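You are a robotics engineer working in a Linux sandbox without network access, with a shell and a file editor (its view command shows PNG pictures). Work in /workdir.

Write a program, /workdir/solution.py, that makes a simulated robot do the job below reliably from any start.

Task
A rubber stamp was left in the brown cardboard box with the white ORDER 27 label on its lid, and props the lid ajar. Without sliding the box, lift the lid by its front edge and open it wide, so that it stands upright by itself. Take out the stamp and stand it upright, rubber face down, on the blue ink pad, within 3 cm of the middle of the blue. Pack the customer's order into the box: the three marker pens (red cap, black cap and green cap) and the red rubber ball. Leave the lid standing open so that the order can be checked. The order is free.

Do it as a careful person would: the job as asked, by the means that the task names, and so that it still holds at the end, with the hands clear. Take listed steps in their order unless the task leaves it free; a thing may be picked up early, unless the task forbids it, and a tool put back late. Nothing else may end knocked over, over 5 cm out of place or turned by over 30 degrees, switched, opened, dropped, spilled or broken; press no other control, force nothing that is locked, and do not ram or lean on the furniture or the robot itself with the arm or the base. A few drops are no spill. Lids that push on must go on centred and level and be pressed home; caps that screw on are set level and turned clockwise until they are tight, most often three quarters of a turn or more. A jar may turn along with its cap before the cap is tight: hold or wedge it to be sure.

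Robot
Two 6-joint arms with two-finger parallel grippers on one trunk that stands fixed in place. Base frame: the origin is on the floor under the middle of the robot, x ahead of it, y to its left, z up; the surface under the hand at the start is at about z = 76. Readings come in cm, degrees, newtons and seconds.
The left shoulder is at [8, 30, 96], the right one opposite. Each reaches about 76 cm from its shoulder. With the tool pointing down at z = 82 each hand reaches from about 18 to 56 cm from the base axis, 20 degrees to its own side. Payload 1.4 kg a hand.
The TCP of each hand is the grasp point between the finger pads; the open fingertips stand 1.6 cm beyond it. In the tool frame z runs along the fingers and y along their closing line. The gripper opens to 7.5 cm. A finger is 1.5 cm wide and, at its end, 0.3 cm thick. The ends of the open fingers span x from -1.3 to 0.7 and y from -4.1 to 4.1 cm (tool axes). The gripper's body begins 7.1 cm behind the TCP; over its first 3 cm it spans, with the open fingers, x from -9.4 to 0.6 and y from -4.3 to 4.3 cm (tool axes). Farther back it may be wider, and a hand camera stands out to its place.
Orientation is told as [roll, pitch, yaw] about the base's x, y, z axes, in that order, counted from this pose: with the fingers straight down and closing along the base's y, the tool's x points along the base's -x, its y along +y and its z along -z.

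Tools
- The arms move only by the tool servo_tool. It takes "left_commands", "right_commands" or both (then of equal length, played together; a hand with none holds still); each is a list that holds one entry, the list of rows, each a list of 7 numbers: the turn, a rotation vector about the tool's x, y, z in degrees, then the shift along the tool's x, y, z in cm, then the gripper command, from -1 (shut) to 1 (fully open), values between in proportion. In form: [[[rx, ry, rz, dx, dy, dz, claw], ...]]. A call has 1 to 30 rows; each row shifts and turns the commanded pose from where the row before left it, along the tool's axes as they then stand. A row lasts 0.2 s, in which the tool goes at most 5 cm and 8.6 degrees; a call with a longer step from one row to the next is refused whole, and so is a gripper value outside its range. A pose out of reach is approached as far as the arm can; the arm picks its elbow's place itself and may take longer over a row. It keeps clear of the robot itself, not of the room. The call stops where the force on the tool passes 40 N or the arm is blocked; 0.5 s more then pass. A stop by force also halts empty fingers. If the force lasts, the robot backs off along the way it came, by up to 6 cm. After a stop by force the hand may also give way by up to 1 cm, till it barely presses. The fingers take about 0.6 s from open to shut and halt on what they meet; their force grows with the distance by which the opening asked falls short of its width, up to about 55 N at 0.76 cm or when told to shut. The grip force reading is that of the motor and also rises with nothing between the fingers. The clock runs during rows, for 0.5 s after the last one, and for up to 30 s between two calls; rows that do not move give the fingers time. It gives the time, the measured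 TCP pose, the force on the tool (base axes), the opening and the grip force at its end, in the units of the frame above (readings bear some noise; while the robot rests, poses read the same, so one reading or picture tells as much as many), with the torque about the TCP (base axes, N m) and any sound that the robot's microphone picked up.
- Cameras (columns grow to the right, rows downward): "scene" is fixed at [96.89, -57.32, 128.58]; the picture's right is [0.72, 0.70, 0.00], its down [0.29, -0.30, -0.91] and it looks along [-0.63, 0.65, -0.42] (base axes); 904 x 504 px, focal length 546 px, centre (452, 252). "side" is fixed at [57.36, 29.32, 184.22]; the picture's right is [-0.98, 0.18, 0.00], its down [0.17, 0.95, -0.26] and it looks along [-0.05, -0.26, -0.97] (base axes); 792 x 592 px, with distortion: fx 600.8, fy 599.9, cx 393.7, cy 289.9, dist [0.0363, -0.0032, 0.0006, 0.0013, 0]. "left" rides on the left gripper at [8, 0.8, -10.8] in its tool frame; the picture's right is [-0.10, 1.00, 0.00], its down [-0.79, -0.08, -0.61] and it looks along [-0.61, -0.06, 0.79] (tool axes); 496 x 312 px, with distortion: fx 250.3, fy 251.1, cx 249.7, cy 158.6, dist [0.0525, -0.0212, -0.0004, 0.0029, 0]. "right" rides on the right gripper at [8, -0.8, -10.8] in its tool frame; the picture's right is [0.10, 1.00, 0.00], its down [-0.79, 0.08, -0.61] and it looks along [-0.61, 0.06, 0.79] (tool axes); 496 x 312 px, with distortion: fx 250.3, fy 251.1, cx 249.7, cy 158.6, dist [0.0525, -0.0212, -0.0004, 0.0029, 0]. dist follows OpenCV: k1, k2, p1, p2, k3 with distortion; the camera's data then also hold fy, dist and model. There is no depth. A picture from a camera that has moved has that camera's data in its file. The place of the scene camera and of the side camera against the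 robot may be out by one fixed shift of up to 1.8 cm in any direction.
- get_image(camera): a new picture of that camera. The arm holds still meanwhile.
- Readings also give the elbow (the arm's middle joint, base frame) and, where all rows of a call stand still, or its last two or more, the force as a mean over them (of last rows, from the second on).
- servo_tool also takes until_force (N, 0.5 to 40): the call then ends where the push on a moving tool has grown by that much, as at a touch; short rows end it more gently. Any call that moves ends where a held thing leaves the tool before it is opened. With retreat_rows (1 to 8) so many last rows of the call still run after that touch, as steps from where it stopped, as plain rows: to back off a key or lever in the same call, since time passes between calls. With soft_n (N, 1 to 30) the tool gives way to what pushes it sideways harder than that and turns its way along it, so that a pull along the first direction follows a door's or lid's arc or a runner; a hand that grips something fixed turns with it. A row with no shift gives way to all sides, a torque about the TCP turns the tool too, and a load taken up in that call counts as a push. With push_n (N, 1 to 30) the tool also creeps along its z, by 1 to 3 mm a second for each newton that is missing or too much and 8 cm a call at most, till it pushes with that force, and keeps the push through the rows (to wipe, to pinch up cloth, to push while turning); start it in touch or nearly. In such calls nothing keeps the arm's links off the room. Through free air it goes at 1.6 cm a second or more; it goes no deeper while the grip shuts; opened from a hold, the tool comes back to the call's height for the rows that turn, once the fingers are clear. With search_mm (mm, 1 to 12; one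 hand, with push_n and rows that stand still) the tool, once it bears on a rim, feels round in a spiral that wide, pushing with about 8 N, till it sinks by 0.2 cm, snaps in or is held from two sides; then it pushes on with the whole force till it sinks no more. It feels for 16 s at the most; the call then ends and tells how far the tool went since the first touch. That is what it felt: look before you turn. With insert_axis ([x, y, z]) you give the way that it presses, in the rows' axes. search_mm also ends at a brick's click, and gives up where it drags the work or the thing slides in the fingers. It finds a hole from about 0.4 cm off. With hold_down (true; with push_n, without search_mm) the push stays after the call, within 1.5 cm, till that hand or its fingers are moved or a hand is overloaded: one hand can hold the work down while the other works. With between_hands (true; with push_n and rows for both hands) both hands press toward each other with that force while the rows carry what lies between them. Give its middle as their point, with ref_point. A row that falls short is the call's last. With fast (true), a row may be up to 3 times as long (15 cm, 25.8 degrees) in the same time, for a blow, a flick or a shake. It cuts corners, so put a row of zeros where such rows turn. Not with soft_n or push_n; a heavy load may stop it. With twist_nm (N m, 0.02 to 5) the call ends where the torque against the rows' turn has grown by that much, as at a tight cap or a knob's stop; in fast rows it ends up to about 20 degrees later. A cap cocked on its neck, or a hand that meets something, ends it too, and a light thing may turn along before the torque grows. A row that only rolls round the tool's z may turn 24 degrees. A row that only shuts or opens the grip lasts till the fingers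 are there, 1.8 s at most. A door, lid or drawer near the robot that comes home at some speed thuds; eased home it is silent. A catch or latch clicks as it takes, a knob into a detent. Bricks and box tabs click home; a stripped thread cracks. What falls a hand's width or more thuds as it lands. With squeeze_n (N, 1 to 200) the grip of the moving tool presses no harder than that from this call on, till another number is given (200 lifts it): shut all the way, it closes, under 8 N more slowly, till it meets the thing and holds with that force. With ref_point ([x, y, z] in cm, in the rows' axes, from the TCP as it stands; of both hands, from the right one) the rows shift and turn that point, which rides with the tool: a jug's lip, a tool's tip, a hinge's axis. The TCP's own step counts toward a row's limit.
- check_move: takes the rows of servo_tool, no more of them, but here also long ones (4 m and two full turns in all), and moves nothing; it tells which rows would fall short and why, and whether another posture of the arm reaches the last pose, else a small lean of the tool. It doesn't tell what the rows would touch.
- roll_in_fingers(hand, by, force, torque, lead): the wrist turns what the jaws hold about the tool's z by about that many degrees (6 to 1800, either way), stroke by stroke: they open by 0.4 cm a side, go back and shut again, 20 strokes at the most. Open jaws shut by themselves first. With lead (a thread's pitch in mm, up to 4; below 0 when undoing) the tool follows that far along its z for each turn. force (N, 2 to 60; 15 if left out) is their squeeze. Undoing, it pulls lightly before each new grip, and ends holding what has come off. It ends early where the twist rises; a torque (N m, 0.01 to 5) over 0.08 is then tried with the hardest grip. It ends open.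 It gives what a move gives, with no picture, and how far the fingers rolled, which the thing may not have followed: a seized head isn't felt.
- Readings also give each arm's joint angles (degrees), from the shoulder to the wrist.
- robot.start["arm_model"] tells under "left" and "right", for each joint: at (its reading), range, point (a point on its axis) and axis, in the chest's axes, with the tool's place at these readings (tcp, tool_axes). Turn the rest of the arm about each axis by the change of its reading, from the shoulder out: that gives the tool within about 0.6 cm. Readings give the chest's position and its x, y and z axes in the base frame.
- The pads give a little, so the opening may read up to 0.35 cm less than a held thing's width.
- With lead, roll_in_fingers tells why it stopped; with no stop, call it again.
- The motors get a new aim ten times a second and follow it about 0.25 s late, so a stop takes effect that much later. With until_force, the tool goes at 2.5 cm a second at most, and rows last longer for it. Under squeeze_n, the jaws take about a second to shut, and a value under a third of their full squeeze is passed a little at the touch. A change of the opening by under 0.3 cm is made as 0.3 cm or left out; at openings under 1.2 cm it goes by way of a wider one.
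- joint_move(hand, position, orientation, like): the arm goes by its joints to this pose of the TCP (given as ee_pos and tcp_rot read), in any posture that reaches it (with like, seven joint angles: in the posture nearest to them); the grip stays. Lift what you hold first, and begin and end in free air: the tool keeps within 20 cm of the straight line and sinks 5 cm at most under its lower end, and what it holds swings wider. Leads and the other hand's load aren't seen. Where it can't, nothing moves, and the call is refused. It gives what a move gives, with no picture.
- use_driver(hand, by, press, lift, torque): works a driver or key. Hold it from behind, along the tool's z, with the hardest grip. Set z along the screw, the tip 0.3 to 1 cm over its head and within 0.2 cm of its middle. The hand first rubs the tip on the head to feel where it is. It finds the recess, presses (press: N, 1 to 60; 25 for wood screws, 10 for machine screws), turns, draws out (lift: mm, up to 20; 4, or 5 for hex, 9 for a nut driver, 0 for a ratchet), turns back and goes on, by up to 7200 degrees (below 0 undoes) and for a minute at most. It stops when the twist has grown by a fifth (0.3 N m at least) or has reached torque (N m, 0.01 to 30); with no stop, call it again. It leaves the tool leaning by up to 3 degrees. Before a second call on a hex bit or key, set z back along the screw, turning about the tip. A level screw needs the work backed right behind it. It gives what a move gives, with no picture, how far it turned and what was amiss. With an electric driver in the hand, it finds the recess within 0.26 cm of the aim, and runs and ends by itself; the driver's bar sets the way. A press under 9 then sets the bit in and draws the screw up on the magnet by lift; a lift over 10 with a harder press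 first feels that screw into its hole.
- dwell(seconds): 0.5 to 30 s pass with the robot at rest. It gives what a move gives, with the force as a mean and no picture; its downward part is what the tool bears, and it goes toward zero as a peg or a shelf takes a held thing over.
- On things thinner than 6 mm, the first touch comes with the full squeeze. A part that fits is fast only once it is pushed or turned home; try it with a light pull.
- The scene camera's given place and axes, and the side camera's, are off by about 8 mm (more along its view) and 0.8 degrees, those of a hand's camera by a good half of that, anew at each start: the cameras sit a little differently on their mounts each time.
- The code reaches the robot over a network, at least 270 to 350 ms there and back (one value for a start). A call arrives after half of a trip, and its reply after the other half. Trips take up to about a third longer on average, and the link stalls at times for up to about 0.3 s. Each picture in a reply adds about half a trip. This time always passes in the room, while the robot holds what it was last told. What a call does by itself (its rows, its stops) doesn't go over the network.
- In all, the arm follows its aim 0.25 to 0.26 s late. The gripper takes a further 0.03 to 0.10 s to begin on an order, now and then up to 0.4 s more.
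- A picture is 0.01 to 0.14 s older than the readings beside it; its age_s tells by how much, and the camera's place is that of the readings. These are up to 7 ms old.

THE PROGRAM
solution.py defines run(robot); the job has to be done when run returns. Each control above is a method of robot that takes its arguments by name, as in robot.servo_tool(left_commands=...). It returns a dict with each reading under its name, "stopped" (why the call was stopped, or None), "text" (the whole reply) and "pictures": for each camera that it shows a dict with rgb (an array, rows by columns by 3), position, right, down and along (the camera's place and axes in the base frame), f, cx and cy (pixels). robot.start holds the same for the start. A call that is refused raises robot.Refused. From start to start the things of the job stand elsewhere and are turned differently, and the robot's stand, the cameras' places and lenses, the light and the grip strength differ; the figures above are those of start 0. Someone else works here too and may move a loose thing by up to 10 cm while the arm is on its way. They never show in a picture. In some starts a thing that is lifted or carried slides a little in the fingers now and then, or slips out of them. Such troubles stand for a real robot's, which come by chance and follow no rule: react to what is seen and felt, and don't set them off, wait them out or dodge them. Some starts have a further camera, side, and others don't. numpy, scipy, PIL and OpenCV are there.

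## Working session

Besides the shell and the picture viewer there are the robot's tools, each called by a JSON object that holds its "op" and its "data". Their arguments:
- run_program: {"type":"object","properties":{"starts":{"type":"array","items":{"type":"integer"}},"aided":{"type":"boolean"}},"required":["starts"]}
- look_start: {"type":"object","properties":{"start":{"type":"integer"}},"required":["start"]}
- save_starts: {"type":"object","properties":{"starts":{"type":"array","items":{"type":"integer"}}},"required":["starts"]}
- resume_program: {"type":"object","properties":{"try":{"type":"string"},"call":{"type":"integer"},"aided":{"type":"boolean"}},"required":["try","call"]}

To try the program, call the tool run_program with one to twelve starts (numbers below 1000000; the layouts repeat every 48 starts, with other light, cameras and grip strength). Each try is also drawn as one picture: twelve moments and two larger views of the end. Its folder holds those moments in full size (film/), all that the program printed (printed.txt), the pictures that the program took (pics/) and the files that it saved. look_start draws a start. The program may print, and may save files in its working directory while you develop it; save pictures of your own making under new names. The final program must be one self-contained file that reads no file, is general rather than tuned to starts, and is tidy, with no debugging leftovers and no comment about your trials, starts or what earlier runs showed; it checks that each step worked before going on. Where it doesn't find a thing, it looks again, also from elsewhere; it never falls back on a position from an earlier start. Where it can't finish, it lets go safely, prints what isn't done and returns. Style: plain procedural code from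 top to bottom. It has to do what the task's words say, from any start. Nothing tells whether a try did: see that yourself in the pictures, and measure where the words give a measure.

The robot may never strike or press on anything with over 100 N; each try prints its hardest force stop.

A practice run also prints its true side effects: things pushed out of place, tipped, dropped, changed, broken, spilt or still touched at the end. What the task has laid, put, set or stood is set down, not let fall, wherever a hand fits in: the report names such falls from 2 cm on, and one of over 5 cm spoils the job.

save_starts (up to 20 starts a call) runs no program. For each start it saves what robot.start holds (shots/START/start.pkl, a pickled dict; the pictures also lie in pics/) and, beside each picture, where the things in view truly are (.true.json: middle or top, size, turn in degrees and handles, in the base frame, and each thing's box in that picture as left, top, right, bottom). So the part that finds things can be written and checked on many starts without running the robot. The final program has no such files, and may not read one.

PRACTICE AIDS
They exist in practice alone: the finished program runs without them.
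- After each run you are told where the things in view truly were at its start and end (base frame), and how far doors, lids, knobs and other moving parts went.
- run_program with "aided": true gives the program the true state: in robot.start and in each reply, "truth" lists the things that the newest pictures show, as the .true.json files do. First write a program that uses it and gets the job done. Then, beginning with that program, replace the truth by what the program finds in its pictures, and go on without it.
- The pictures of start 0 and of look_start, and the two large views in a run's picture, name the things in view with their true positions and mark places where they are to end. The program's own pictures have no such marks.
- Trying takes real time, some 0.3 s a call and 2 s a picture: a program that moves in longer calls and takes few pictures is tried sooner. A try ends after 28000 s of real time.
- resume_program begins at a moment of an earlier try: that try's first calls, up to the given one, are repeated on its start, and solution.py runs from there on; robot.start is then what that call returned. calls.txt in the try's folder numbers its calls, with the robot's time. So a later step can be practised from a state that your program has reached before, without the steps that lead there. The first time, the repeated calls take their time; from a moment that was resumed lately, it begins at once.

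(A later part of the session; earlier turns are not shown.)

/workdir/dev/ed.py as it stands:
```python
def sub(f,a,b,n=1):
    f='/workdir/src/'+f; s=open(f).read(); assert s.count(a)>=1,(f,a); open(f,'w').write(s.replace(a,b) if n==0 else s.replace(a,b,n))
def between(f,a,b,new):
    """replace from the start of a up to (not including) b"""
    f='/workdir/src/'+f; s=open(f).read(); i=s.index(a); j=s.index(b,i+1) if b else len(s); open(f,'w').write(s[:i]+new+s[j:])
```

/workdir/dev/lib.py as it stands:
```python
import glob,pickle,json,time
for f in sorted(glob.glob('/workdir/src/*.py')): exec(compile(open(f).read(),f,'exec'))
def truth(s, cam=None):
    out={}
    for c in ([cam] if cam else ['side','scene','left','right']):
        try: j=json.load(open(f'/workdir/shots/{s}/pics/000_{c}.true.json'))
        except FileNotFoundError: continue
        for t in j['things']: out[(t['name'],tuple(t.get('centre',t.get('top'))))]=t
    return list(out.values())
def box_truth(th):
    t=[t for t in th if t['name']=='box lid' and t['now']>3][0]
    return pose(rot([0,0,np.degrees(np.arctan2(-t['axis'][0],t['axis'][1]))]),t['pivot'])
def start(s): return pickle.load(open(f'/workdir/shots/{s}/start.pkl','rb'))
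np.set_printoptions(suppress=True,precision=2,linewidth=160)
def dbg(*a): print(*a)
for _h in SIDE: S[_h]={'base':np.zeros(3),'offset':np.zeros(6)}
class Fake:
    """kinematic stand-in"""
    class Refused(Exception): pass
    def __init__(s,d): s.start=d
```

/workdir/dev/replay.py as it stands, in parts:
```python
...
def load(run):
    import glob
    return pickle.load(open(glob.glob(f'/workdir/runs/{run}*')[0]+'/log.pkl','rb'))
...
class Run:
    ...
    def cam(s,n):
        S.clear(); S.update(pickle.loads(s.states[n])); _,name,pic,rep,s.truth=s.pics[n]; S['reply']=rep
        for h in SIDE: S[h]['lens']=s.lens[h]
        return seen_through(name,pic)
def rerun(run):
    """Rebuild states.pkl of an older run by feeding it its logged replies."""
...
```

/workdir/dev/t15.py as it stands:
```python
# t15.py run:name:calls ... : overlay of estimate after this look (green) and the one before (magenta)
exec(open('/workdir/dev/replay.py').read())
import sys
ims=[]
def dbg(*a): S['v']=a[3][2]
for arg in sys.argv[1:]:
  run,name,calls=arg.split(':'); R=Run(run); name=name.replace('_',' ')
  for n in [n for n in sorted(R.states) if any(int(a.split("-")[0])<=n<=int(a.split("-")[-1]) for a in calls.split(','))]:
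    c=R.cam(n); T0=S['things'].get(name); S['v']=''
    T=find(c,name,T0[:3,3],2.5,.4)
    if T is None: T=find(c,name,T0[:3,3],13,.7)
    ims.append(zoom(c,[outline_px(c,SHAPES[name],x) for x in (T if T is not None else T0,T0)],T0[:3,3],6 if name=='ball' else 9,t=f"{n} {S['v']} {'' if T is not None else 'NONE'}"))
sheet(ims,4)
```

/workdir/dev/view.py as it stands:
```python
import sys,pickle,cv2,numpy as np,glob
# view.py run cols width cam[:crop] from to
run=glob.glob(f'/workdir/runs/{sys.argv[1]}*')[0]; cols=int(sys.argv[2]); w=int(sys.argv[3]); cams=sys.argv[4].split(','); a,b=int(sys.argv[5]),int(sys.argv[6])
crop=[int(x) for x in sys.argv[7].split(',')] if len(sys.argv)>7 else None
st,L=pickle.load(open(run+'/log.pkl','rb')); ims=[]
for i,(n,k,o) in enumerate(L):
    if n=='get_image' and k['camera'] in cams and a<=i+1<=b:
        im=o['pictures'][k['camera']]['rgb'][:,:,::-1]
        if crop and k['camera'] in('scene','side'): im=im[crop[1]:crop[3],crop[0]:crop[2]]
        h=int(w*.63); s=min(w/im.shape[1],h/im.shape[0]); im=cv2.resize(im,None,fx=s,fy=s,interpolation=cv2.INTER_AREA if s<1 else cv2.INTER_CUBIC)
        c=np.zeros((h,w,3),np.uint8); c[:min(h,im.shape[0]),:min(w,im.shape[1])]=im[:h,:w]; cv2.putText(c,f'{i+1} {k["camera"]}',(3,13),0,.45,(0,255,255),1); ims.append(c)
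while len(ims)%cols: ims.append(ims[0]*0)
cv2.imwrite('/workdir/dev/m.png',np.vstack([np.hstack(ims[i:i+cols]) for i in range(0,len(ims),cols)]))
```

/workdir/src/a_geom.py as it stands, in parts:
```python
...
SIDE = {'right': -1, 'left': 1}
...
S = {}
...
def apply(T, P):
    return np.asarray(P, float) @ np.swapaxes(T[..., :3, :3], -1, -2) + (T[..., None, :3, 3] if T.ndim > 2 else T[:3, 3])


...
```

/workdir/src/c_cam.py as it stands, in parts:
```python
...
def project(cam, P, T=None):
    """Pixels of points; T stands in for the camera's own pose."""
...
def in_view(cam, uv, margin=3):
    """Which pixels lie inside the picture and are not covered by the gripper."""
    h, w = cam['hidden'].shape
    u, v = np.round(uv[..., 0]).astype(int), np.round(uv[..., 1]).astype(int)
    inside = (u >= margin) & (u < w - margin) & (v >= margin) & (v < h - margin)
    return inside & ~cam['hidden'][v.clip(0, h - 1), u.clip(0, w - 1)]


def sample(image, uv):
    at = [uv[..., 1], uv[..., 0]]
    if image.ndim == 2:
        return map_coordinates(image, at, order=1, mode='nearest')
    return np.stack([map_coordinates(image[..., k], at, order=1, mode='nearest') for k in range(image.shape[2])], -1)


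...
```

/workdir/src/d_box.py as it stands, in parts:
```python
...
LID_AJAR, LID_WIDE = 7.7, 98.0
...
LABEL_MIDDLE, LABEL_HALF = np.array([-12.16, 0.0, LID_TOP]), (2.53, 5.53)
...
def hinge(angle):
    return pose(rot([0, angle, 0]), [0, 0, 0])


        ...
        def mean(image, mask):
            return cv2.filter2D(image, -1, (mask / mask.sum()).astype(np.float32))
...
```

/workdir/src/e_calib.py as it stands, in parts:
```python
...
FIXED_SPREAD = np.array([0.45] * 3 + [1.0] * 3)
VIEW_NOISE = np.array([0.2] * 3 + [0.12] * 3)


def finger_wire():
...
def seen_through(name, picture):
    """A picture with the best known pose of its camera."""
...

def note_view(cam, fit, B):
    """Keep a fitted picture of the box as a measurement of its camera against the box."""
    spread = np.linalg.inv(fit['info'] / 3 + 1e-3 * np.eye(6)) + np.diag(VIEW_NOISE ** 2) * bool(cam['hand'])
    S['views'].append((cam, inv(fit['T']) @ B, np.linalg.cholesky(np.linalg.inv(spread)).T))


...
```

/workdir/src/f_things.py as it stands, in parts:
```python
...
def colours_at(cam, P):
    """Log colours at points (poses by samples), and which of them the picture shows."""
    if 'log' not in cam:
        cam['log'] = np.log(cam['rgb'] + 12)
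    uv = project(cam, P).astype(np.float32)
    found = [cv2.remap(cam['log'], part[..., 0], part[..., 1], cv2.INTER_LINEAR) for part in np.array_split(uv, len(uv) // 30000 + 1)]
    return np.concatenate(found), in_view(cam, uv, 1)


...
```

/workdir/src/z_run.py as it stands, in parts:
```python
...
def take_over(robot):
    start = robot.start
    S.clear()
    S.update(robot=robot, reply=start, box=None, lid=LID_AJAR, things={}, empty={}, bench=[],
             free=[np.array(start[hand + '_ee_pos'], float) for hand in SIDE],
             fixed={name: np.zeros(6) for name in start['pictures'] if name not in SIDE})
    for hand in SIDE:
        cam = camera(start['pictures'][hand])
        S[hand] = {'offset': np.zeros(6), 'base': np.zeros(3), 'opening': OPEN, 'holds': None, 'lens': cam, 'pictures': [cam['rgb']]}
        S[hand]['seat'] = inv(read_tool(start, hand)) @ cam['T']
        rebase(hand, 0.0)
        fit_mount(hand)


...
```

View /workdir/dev/m.png

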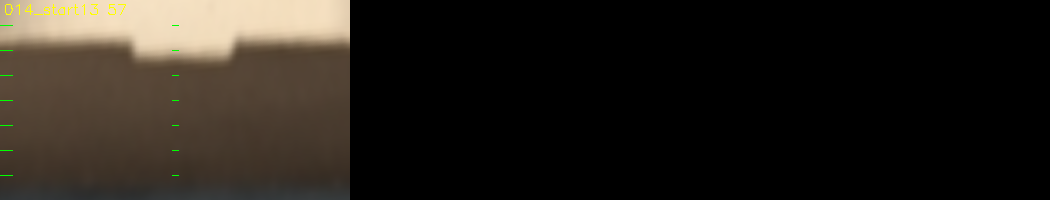

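```bash
cd /workdir; grep -v ' view ' runs/014_start9/out.txt | sed 's/  */ /g; s/[()]//g' | cut -c1-130 | sed -n '1,48p'; python dev/view.py 014_start9 3 496 right,left,side 50 80
```

```text
[16 32s] left [-1.12 0.49 0.05 1.49 -3.51 3.48] [ 0.31 0.12 -0.07] [-0.19 0.35 0.05 -0.35 0.02 1.08] [71.06 -9.61 76.1 ] -0.31
[29 62s] right [-0.12 0.15 0.19 -0.02 0.46 3.2 ] [-0.03 0.02 0. ] [-0.4 0.04 -0.08 -0.11 -0.01 -0.61] [71.48 -9.9 76.1 ] -0.16
[31 67s] still scene 0.32
[32 67s] still side 0.03
[34 73s] find pad side [51.7 33.9 77.4] 53 [1.7 1. 1. 1. ]
[34 73s] find ball side [35.7 25.6 78.2] -4 [1.7 1. 1. 1. ]
[34 73s] find red pen side [42.3 12.3 76.9] 0 [1.7 1. 1. 1. ]
[34 73s] find black pen side [72.8 -2.8 76.9] 99 [0.99 0.86 0.59 0.32]
[34 73s] find black pen side [52.1 13.9 76.9] -117 [1.67 1. 0.97 1. ]
[34 73s] find green pen side [ 46. -29.7 76.9] -1 [1.7 1. 1. 1. ]
[35 73s] hook right 0 0 76 90 0 10 88 90 98.0
[38 90s] close 148 0.9 [-0.34 -0.16 -0.5 -0.02 -0.41 0.07]
[41 95s] close 127 0.79 [-0.46 -0.14 -0.58 -0.01 -0.22 0.06]
[44 102s] risen 20.0
[47 115s] tip [-20.54 -0.14 6.33]
[54 129s] lid 99.0
[57 140s] find pad left [51.1 34.2 77.4] 53 [1.74 1. 1. 1. ]
[57 140s] find ball left [35.5 25.5 78.2] -8 [1.74 1. 1. 1. ]
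[57 140s] find red pen left [41.4 12.6 76.9] 0 [1.67 0.89 1. 1. ]
[59 145s] find stamp side [59. -9.8 82.4] 89 [1.6 1. 0.97 0.79]
[62 153s] find black pen right [52.4 14.5 76.9] -116 [1.04 1. 1. 0. ]
[62 153s] find black pen right [52.4 14.5 76.9] -116 [1.04 1. 1. 0. ]
[62 153s] find stamp right [59.2 -9.8 82.4] 86 [1.03 1. 0.99 0. ]
[62 153s] find stamp right [59.2 -9.8 82.4] 86 [1.03 1. 0.99 0. ]
[64 156s] find black pen right [52.3 14.5 76.9] -115 [1.03 1. 0.99 0. ]
[64 156s] find black pen right [52.3 14.5 76.9] -115 [1.03 1. 0.99 0. ]
[64 156s] find stamp right [59.2 -9.8 82.4] 86 [1.03 1. 0.99 0. ]
[64 156s] find stamp right [59.2 -9.8 82.4] 86 [1.03 1. 0.99 0. ]
[66 160s] find stamp right [ 59.3 -10. 82.4] 89 [1.04 1. 1. 0. ]
[66 160s] find stamp right [ 59.3 -10. 82.4] 89 [1.04 1. 1. 0. ]
[66 160s] TROUBLE see_to the stamp is not to be seen
[71 172s] find pad left [51.1 34.2 77.4] 53 [1.74 1. 1. 1. ]
[71 172s] find ball left [35.5 25.5 78.2] -12 [1.74 1. 1. 1. ]
[71 172s] find red pen left [41.3 12.6 76.9] 1 [1.59 0.89 1. 0.78]
[73 177s] find stamp side [ 57.8 -58.7 82.2] -149 [1.08 1. 0.55 0.7 ]
[74 177s] find stamp scene [55.2 -5.3 77.7] -47 [1.45 1. 0.85 0.79]
[76 190s] find black pen right [52.4 14.6 76.9] -117 [1.04 1. 1. 0. ]
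[76 190s] find black pen right [62.9 10.9 76.9] -58 [1.07 0.64 0.67 0.45]
[76 190s] find stamp right [56.7 -5.8 77.7] -51 [0.66 1. 0.5 0. ]
[76 190s] find stamp right [56.7 -5.8 77.7] -51 [0.66 1. 0.5 0. ]
[78 199s] find stamp right [55.2 -5.7 77.7] -53 [0.74 1. 0.62 0. ]
[78 199s] find stamp right [55.2 -5.7 77.7] -53 [0.74 1. 0.62 0. ]
[80 203s] find green pen right [ 45.8 -29.9 76.9] 0 [1.09 0.71 1. 0. ]
[80 203s] find green pen right [ 45.8 -29.9 76.9] 0 [1.09 0.71 1. 0. ]
[80 203s] find stamp right [55.4 -6.4 77.7] -55 [0.63 1. 0.49 0. ]
[80 203s] find stamp right [55.4 -6.4 77.7] -55 [0.63 1. 0.49 0. ]
[80 203s] TROUBLE see_to the stamp is not to be seen
[85 213s] find ball left [35.6 25.5 78.2] -16 [1.74 1. 1. 1. ]
```

View /workdir/dev/m.png

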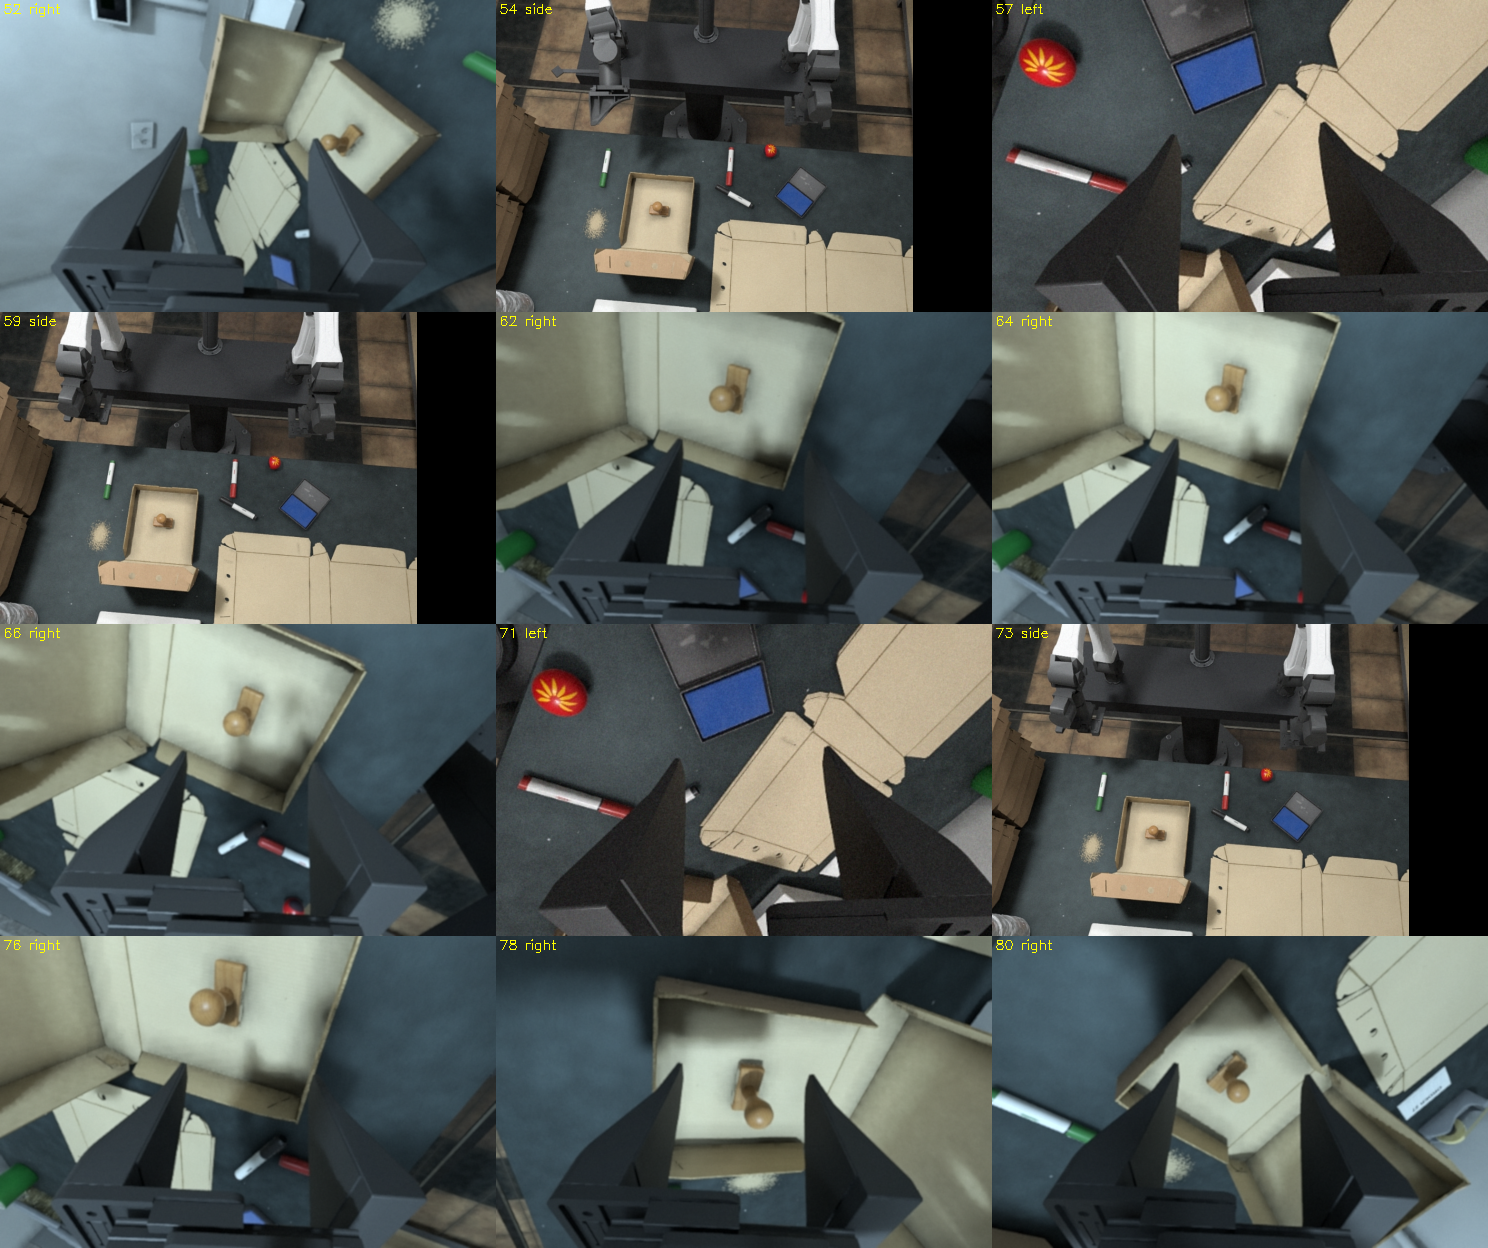

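```bash
cd /workdir; cat > dev/t18.py <<'E'
exec(open('/workdir/dev/replay.py').read())
import sys
def dbg(*a): pass
def cols(c,B):
    g=np.stack(np.meshgrid(np.linspace(-1,1,12),np.linspace(-1,1,24)),-1).reshape(-1,2)
    L=apply(B@hinge(LID_AJAR),LABEL_MIDDLE+np.c_[g*[2.1,5.0],0*g[:,0]])
    C=apply(B@hinge(LID_AJAR),LABEL_MIDDLE+np.c_[g*[10,10],0*g[:,0]][np.abs(g[:,0])>.4])
    out=[]
    for P,q in ((L,60),(C,0)):
        uv=project(c,P); v=sample(c['rgb'],uv)[in_view(c,uv)]
        if len(v)<20: return [np.nan]*6
        v=v[v[:,1]>=np.percentile(v[:,1],q)]; m=np.median(v,0); l=np.log(m+12); out+=[l[0]-l[1],l[2]-l[1],m[1]]
    return out
FT=pickle.load(open('dev/fixedT.pkl','rb')); rows=[]
for s in range(48):
    st=start(s); take_over(Fake(st)); B=box_truth(truth(s))
    for n in ('scene','side'):
        if n not in st['pictures']: continue
        c=seen_through(n,st['pictures'][n]); c['T']=FT[s,n]; rows.append([s,n=='side']+cols(c,B))
r=np.array(rows,float)
for k in (0,1):
    m=r[r[:,1]==k][:,2:]; print('fixed',k,np.nanpercentile(m,[0,10,50,90,100],axis=0),'card-label',np.nanpercentile(m[:,3:5]-m[:,:2],[0,10,50,90,100],axis=0),sep='\n')
for d in sorted(glob.glob('runs/01[234]*')):
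    R=Run(d.split('/')[1]); o={}
    for n in sorted(R.states):
        c=R.cam(n)
        if n<30 and c['hand'] and n>8 or (29<n<35 and not c['hand']): o.setdefault(c['name'],[]).append(cols(c,S['box']))
    print(d[5:],*[f"{k[:2]} {np.nanmedian(v,0)[:5]} {np.nanstd(v,0)[[0,1]].max():.2f}" for k,v in o.items() if k in SIDE])
E
python dev/t18.py | sed 's/  */ /g'
```

```text
fixed
0
[[ -0.06 -0.03 190.51 0.08 -0.28 144.27]
 [ -0.02 -0.02 232.46 0.11 -0.24 159.52]
 [ 0. -0. 251.66 0.14 -0.2 175.81]
 [ 0.01 0.01 254.22 0.18 -0.17 203.91]
 [ 0.03 0.01 254.66 0.19 -0.13 228.64]]
card-label
[[ 0.1 -0.28]
 [ 0.12 -0.23]
 [ 0.15 -0.2 ]
 [ 0.17 -0.17]
 [ 0.18 -0.13]]
fixed
1
[[ -0.05 -0.04 210.44 0.07 -0.29 143.2 ]
 [ -0.01 -0.02 231.57 0.12 -0.25 158.48]
 [ -0. -0. 246.5 0.15 -0.21 178.29]
 [ 0.01 0.01 253.99 0.19 -0.16 188. ]
 [ 0.04 0.04 254.55 0.24 -0.13 214.44]]
card-label
[[ 0.11 -0.26]
 [ 0.13 -0.23]
 [ 0.15 -0.2 ]
 [ 0.18 -0.17]
 [ 0.24 -0.15]]
012_start2 le [ 0.04 -0.03 234.21 0.2 -0.23] 0.01 ri [ 0.01 -0.02 232.69 0.16 -0.22] 0.01
013_start0 le [ 0.01 -0.01 238.1 0.12 -0.18] 0.00 ri [ 0.02 -0.01 234.03 0.14 -0.18] 0.01
013_start14 le [ 0.04 -0.02 233.53 0.18 -0.22] 0.00 ri [ 0.01 -0.02 240.52 0.16 -0.22] 0.01
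013_start28 le [ -0.06 0.03 233.79 0.05 -0.12] 0.01 ri [ -0.01 0.01 234.32 0.11 -0.15] 0.01
013_start8 le [ 0.01 -0.02 250.28 0.17 -0.27] 0.00 ri [ -0.02 -0.01 242.22 0.14 -0.26] 0.02
014_start1 le [ 0. -0.01 252.54 0.2 -0.22] 0.01 ri [ 0. -0.01 254.08 0.17 -0.2 ] 0.01
014_start10 le [ 0.02 -0.04 245.11 0.22 -0.28] 0.01 ri [ -0.03 -0.01 229.68 0.14 -0.25] 0.01
014_start11 le [ 0.01 -0.02 250.54 0.18 -0.25] 0.01 ri [ 0.01 -0.02 239.96 0.17 -0.25] 0.06
014_start13 le [ 0.01 -0.01 240.8 0.13 -0.18] 0.00 ri [ 0.02 -0.01 247.77 0.16 -0.18] 0.03
014_start5 le [ 0.01 -0.01 251.77 0.19 -0.22] 0.00 ri [ 0. -0.02 242.27 0.16 -0.22] 0.01
014_start6 le [ 0.01 -0.01 245.5 0.16 -0.2 ] 0.00 ri [ -0. 0. 251.36 0.12 -0.18] 0.01
014_start7 le [ -0.03 0.02 233.57 0.09 -0.16] 0.01 ri [ 0. -0.01 252.04 0.12 -0.19] 0.00
014_start9 le [ 0.01 -0. 243.07 0.16 -0.2 ] 0.00 ri [ -0.12 0.05 238. 0.02 -0.12] 0.02
```

```bash
cd /workdir; python - <<'E'
exec(open('/workdir/dev/ed.py').read())
sub('e_calib.py','''def note_view(cam, fit, B):
    """Keep a fitted picture of the box as a measurement of its camera against the box."""
''','''def note_cast(cam, T, B):
    """Measure a camera's colour cast on the label and on the card round it."""
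    grid = np.array(list(itertools.product(np.linspace(-1, 1, 12), np.linspace(-1, 1, 20), [0])))
    casts = []
    for P, tint, darkest in ((grid * [2.1, 5, 0], (0, 0, 0), 60), (10 * grid[np.abs(grid[:, 0]) > 0.4], CARD_TINT, 0)):
        uv = project(cam, apply(B @ hinge(LID_AJAR), LABEL_MIDDLE + P), T)
        L = np.log(sample(cam['rgb'], uv)[in_view(cam, uv)] + 12)
        if len(L) > 20:
            L = np.median(L[L[:, 1] >= np.percentile(L[:, 1], darkest)], 0)
            casts.append(L - L[1] - tint)
    if len(casts) == 2:
        S['casts'].setdefault(cam['name'], []).append(np.mean(casts, 0))


def note_view(cam, fit, B):
    """Keep a fitted picture of the box as a measurement of its camera against the box."""
    note_cast(cam, fit['T'], B)
''')
sub('e_calib.py','''VIEW_NOISE = np.array([0.2] * 3 + [0.12] * 3)
''','''VIEW_NOISE = np.array([0.2] * 3 + [0.12] * 3)
CARD_TINT = (0.15, 0.0, -0.2)
''')
sub('f_things.py','''        cam['log'] = np.log(cam['rgb'] + 12)
''','''        gain = np.exp(-np.median(S['casts'].get(cam['name'], [np.zeros(3)]), 0))
        cam['log'] = np.log(np.minimum(cam['rgb'] * gain, 255 * gain.min()) + 12).astype(np.float32)
''')
sub('f_things.py','"""Log colours at points','"""Balanced log colours at points')
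sub('z_run.py',"things={}, empty={}, bench=[],","things={}, empty={}, casts={}, bench=[],")
s=open('dev/replay.py').read()
s=s.replace("        return seen_through(name,pic)\n","""        if 'casts' not in S:
            if not hasattr(s,'casts'):
                s.casts=S['casts']={}
                if S['box'] is None: S['box']=pickle.loads(s.states[sorted(s.states)[16]])['box']
                keep=dict(S); S.update(pickle.loads(s.states[sorted(s.states)[16]]))
                for m in sorted(s.states)[:16]:
                    c=seen_through(*s.pics[m][1:3]); note_cast(c,c['T'],S['box'])
                S.update(keep)
            S['casts']=s.casts
        return seen_through(name,pic)
""")
open('dev/replay.py','w').write(s)
E
OMP_NUM_THREADS=1 python dev/bench.py all 014_start9 | tail -30 | cut -c1-110; sh dev/sum.sh 014_start5 014_start7 | grep -v ' tray s\| still \| grip \|\] left \[\|\] right \['
```

```text
== /workdir/runs/014_start5
[42 108s] hook right 0 0 76 90 0 10 88 90 98.0
[55 132s] risen 20.0
[58 146s] tip [-20.53 0.02 6.3 ]
[65 160s] lid 99.0
[74 188s] plan stamp left pad 6.8 6.0 tilt 56.55
[79 203s] plan stamp left pad 7.87 6.0 tilt 59.76
[82 209s] TROUBLE see_to no way to bring the stamp to the pad
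[92 240s] plan stamp left pad 6.66 6.0 tilt 56.55
[98 257s] plan stamp left pad 7.73 6.0 tilt 59.76
[101 263s] plan stamp left pad 6.57 6.0 tilt 59.76
[109 294s] place stamp pad 2.37 [ 73.11 -31.74 53.67 7.55] tilt 59.4
[127 343s] plan ball right tray 6.45 6.0 tilt 42.27
[136 364s] place ball tray 2.85 [-53.2 -12.85 6.66 2.35] tilt 44.18
[154 408s] plan red pen right tray 4.56 4.4 tilt 25.49
[165 430s] place red pen tray 1.15 [ 0.23 -13.6 -4.69 1. ] tilt 25.19
[181 472s] plan black pen right tray 10.39 4.4 tilt 37.49
[189 503s] place black pen tray 2.78 [-177.51 -13.9 2.09 1. ] tilt 37.44
[205 541s] plan green pen right tray 6.53 4.4 tilt 25.49
[214 558s] place green pen tray 3.54 [ -1.98 -12.96 -1.19 1. ] tilt 25.58
[239 611s] lid 98.5
[242 620s] undone []
cpu 128
== /workdir/runs/014_start7
[35 73s] hook right 0 0 76 90 0 0 82 90 98.0
[46 104s] risen 19.5
[49 117s] tip [-20.23 0.16 6.45]
[56 131s] lid 99.0
[65 160s] plan stamp left pad 4.11 6.0 tilt 41.68
[73 182s] place stamp pad 1.95 [ 13.11 -22.17 46.63 7.54] tilt 41.68
[90 227s] plan ball left tray 7.42 6.0 tilt 10.77
[98 248s] place ball tray 5.39 [-71.54 -14.71 6.29 2.34] tilt 30.12
[120 310s] plan red pen right tray 2.5 4.4 tilt 16.97
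[129 329s] place red pen tray 0.78 [-0.69 -9.33 -4.67 0.99] tilt 16.62
[144 371s] plan black pen right tray 7.07 4.4 tilt 24.31
[153 392s] TROUBLE see_to a pose is out of reach of the right arm
[155 393s] place black pen bench 2.59 [-103.35 -27.38 17.65 0.79] tilt 23.74
[169 426s] plan black pen right tray 3.89 4.4 tilt 24.29
[178 446s] place black pen tray 1.22 [-178.79 -8.89 2.32 0.99] tilt 24.71
[195 486s] plan green pen right tray 4.37 4.4 tilt 16.97
[205 503s] place green pen tray 3.11 [ 0.89 -11.66 -1.29 0.99] tilt 17.63
[229 556s] lid 98.0
[233 567s] undone []
cpu 86Traceback (most recent call last):
  File "/workdir/dev/bench.py", line 11, in <module>
    c=R.cam(n); h=c['hand']
  File "<string>", line 39, in cam
  File "/workdir/src/e_calib.py", line 68, in seen_through
    cam['hidden'] = gripper_mask(name, width(name))
                    ~~~~~~~~~~~~^^^^^^^^^^^^^^^^^^^
  File "/workdir/src/e_calib.py", line 50, in gripper_mask
    cam = dict(S[hand]['lens'], T=eye(hand))
               ~~~~~~~^^^^^^^^
KeyError: 'lens'
```

```bash
cd /workdir; sed -i "s/keep=dict(S); S.update(pickle.loads(s.states\[sorted(s.states)\[16\]\]))/keep=dict(S); S.update(pickle.loads(s.states[sorted(s.states)[16]])); [S[h].update(lens=s.lens[h]) for h in SIDE]/" dev/replay.py
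OMP_NUM_THREADS=1 python dev/bench.py all 014_start9 | tail -12 | cut -c1-110; grep -n 'stamp' runs/014_start5/out.txt | sed 's/  */ /g; s/[()]//g' | cut -c1-110 | head -20; sed -n '1,3p' runs/014_start5/out.txt | cut -c1-100;  grep -n 'black pen\|miss\|closed' runs/014_start7/out.txt | sed 's/  */ /g; s/[()]//g' | cut -c1-110 | grep '\[1[45]'; python dev/t15.py 014_start5:stamp:72-101
```

```text
014_start9 125 right red pen ERR [ 1.   -0.07] -1 d18 el0.58 [1.67 1.   0.93 1.  ]
ball 85 median [ 0.16  0.   37.11  1.  ] p90 [0.3 0. ] near [0.21 0.  ]
pen 118 median [ 0.17  0.68 34.02  0.98] p90 [0.37 1.82] near [0.32 0.59]
stamp 15 median [ 0.2   1.85 31.77  0.98] p90 [0.3  5.68] near [nan nan]
37:[70 173s] find stamp side [ 59.5 -10. 82.4] -90 [1.69 1. 0.99 1. ]
38:[73 181s] find stamp right [ 59.6 -10. 82.4] -93 [1.74 1. 1. 1. ]
39:[74 188s] plan stamp left pad 6.8 6.0 tilt 56.55
40:[76 194s] find stamp left [ 59.4 -10.1 82.4] -89 [1.42 0.69 0.97 0.72]
41:[78 199s] find stamp left [ 59.6 -12.1 82.4] -79 [1.51 0.87 0.88 1. ]
42:[79 203s] plan stamp left pad 7.87 6.0 tilt 59.76
43:[82 209s] find stamp left [ 59.1 -10.3 82.4] -78 [1.25 0.55 1. 0.45]
44:[82 209s] TROUBLE see_to no way to bring the stamp to the pad
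48:[91 233s] find stamp right [ 59.6 -10. 82.4] 85 [1.69 1. 0.99 1. ]
49:[92 240s] plan stamp left pad 6.66 6.0 tilt 56.55
50:[94 246s] find stamp left [ 59.5 -10.6 82.4] 91 [1.59 0.81 0.97 1. ]
51:[97 252s] find stamp left [ 59.5 -12.1 82.4] 101 [1.49 0.87 0.86 1. ]
52:[98 257s] plan stamp left pad 7.73 6.0 tilt 59.76
53:[101 263s] find stamp left [ 59.4 -10.3 82.4] -17 [1.3 0.66 0.94 0.6 ]
54:[101 263s] plan stamp left pad 6.57 6.0 tilt 59.76
55:[103 267s] find stamp left [ 59.5 -10. 82.4] 88 [1.51 0.75 0.99 0.93]
56:[105 272s] find stamp left [ 60.2 -10.1 82.4] 87 [1.17 0.47 0.94 0.45]
57:[105 272s] find stamp left [ 70.8 -10.6 82.4] 133 [1.25 0.69 0.73 0.82]
60:[109 294s] grip stamp 2.98 [0.2 0.4 0. ] [1.48 0.75 0.93 1. ] [1.34 0.69 0.77 1. ]
61:[109 294s] place stamp pad 2.37 [ 73.11 -31.74 53.67 7.55] tilt 59.4
[6 13s] view left 127 1.0 [1.1 0.4 0.5]
[8 17s] view left 135 0.96 [1.1 0.4 1.  1.1]
[10 21s] view left 146 0.99 [1.1 0.4 1.  1.4 1.1]
94:[143 366s] find black pen left [46.8 13.9 76.9] -116 [1.69 1. 0.95 1. ]
97:[144 371s] plan black pen right tray 7.07 4.4 tilt 24.31
98:[146 378s] find black pen right [47.1 14.1 76.9] -115 [1.7 1. 0.96 1. ]
99:[150 384s] find black pen right [47.3 14.1 76.9] -115 [1.67 1. 0.93 1. ]
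100:[152 389s] miss 0.06
101:[153 392s] closed 1.57 27.2
103:[155 393s] grip black pen 1.57 [-0.2 0. 0. ] [1.3 0.43 0.93 1. ] [1.22 0.43 0.79 0.93]
104:[155 393s] place black pen bench 2.59 [-103.35 -27.38 17.65 0.79] tilt 23.74
105:[157 396s] grip black pen 1.57 [ 0. -0.4 0. ] [1.3 0.43 0.94 1. ] [1.2 0.43 0.74 0.95]
numpy/_core/fromnumeric.py:3860: RuntimeWarning: Mean of empty slice.
  return _methods._mean(a, axis=axis, dtype=dtype,
numpy/_core/_methods.py:136: RuntimeWarning: invalid value encountered in divide
  ret = um.true_divide(
```

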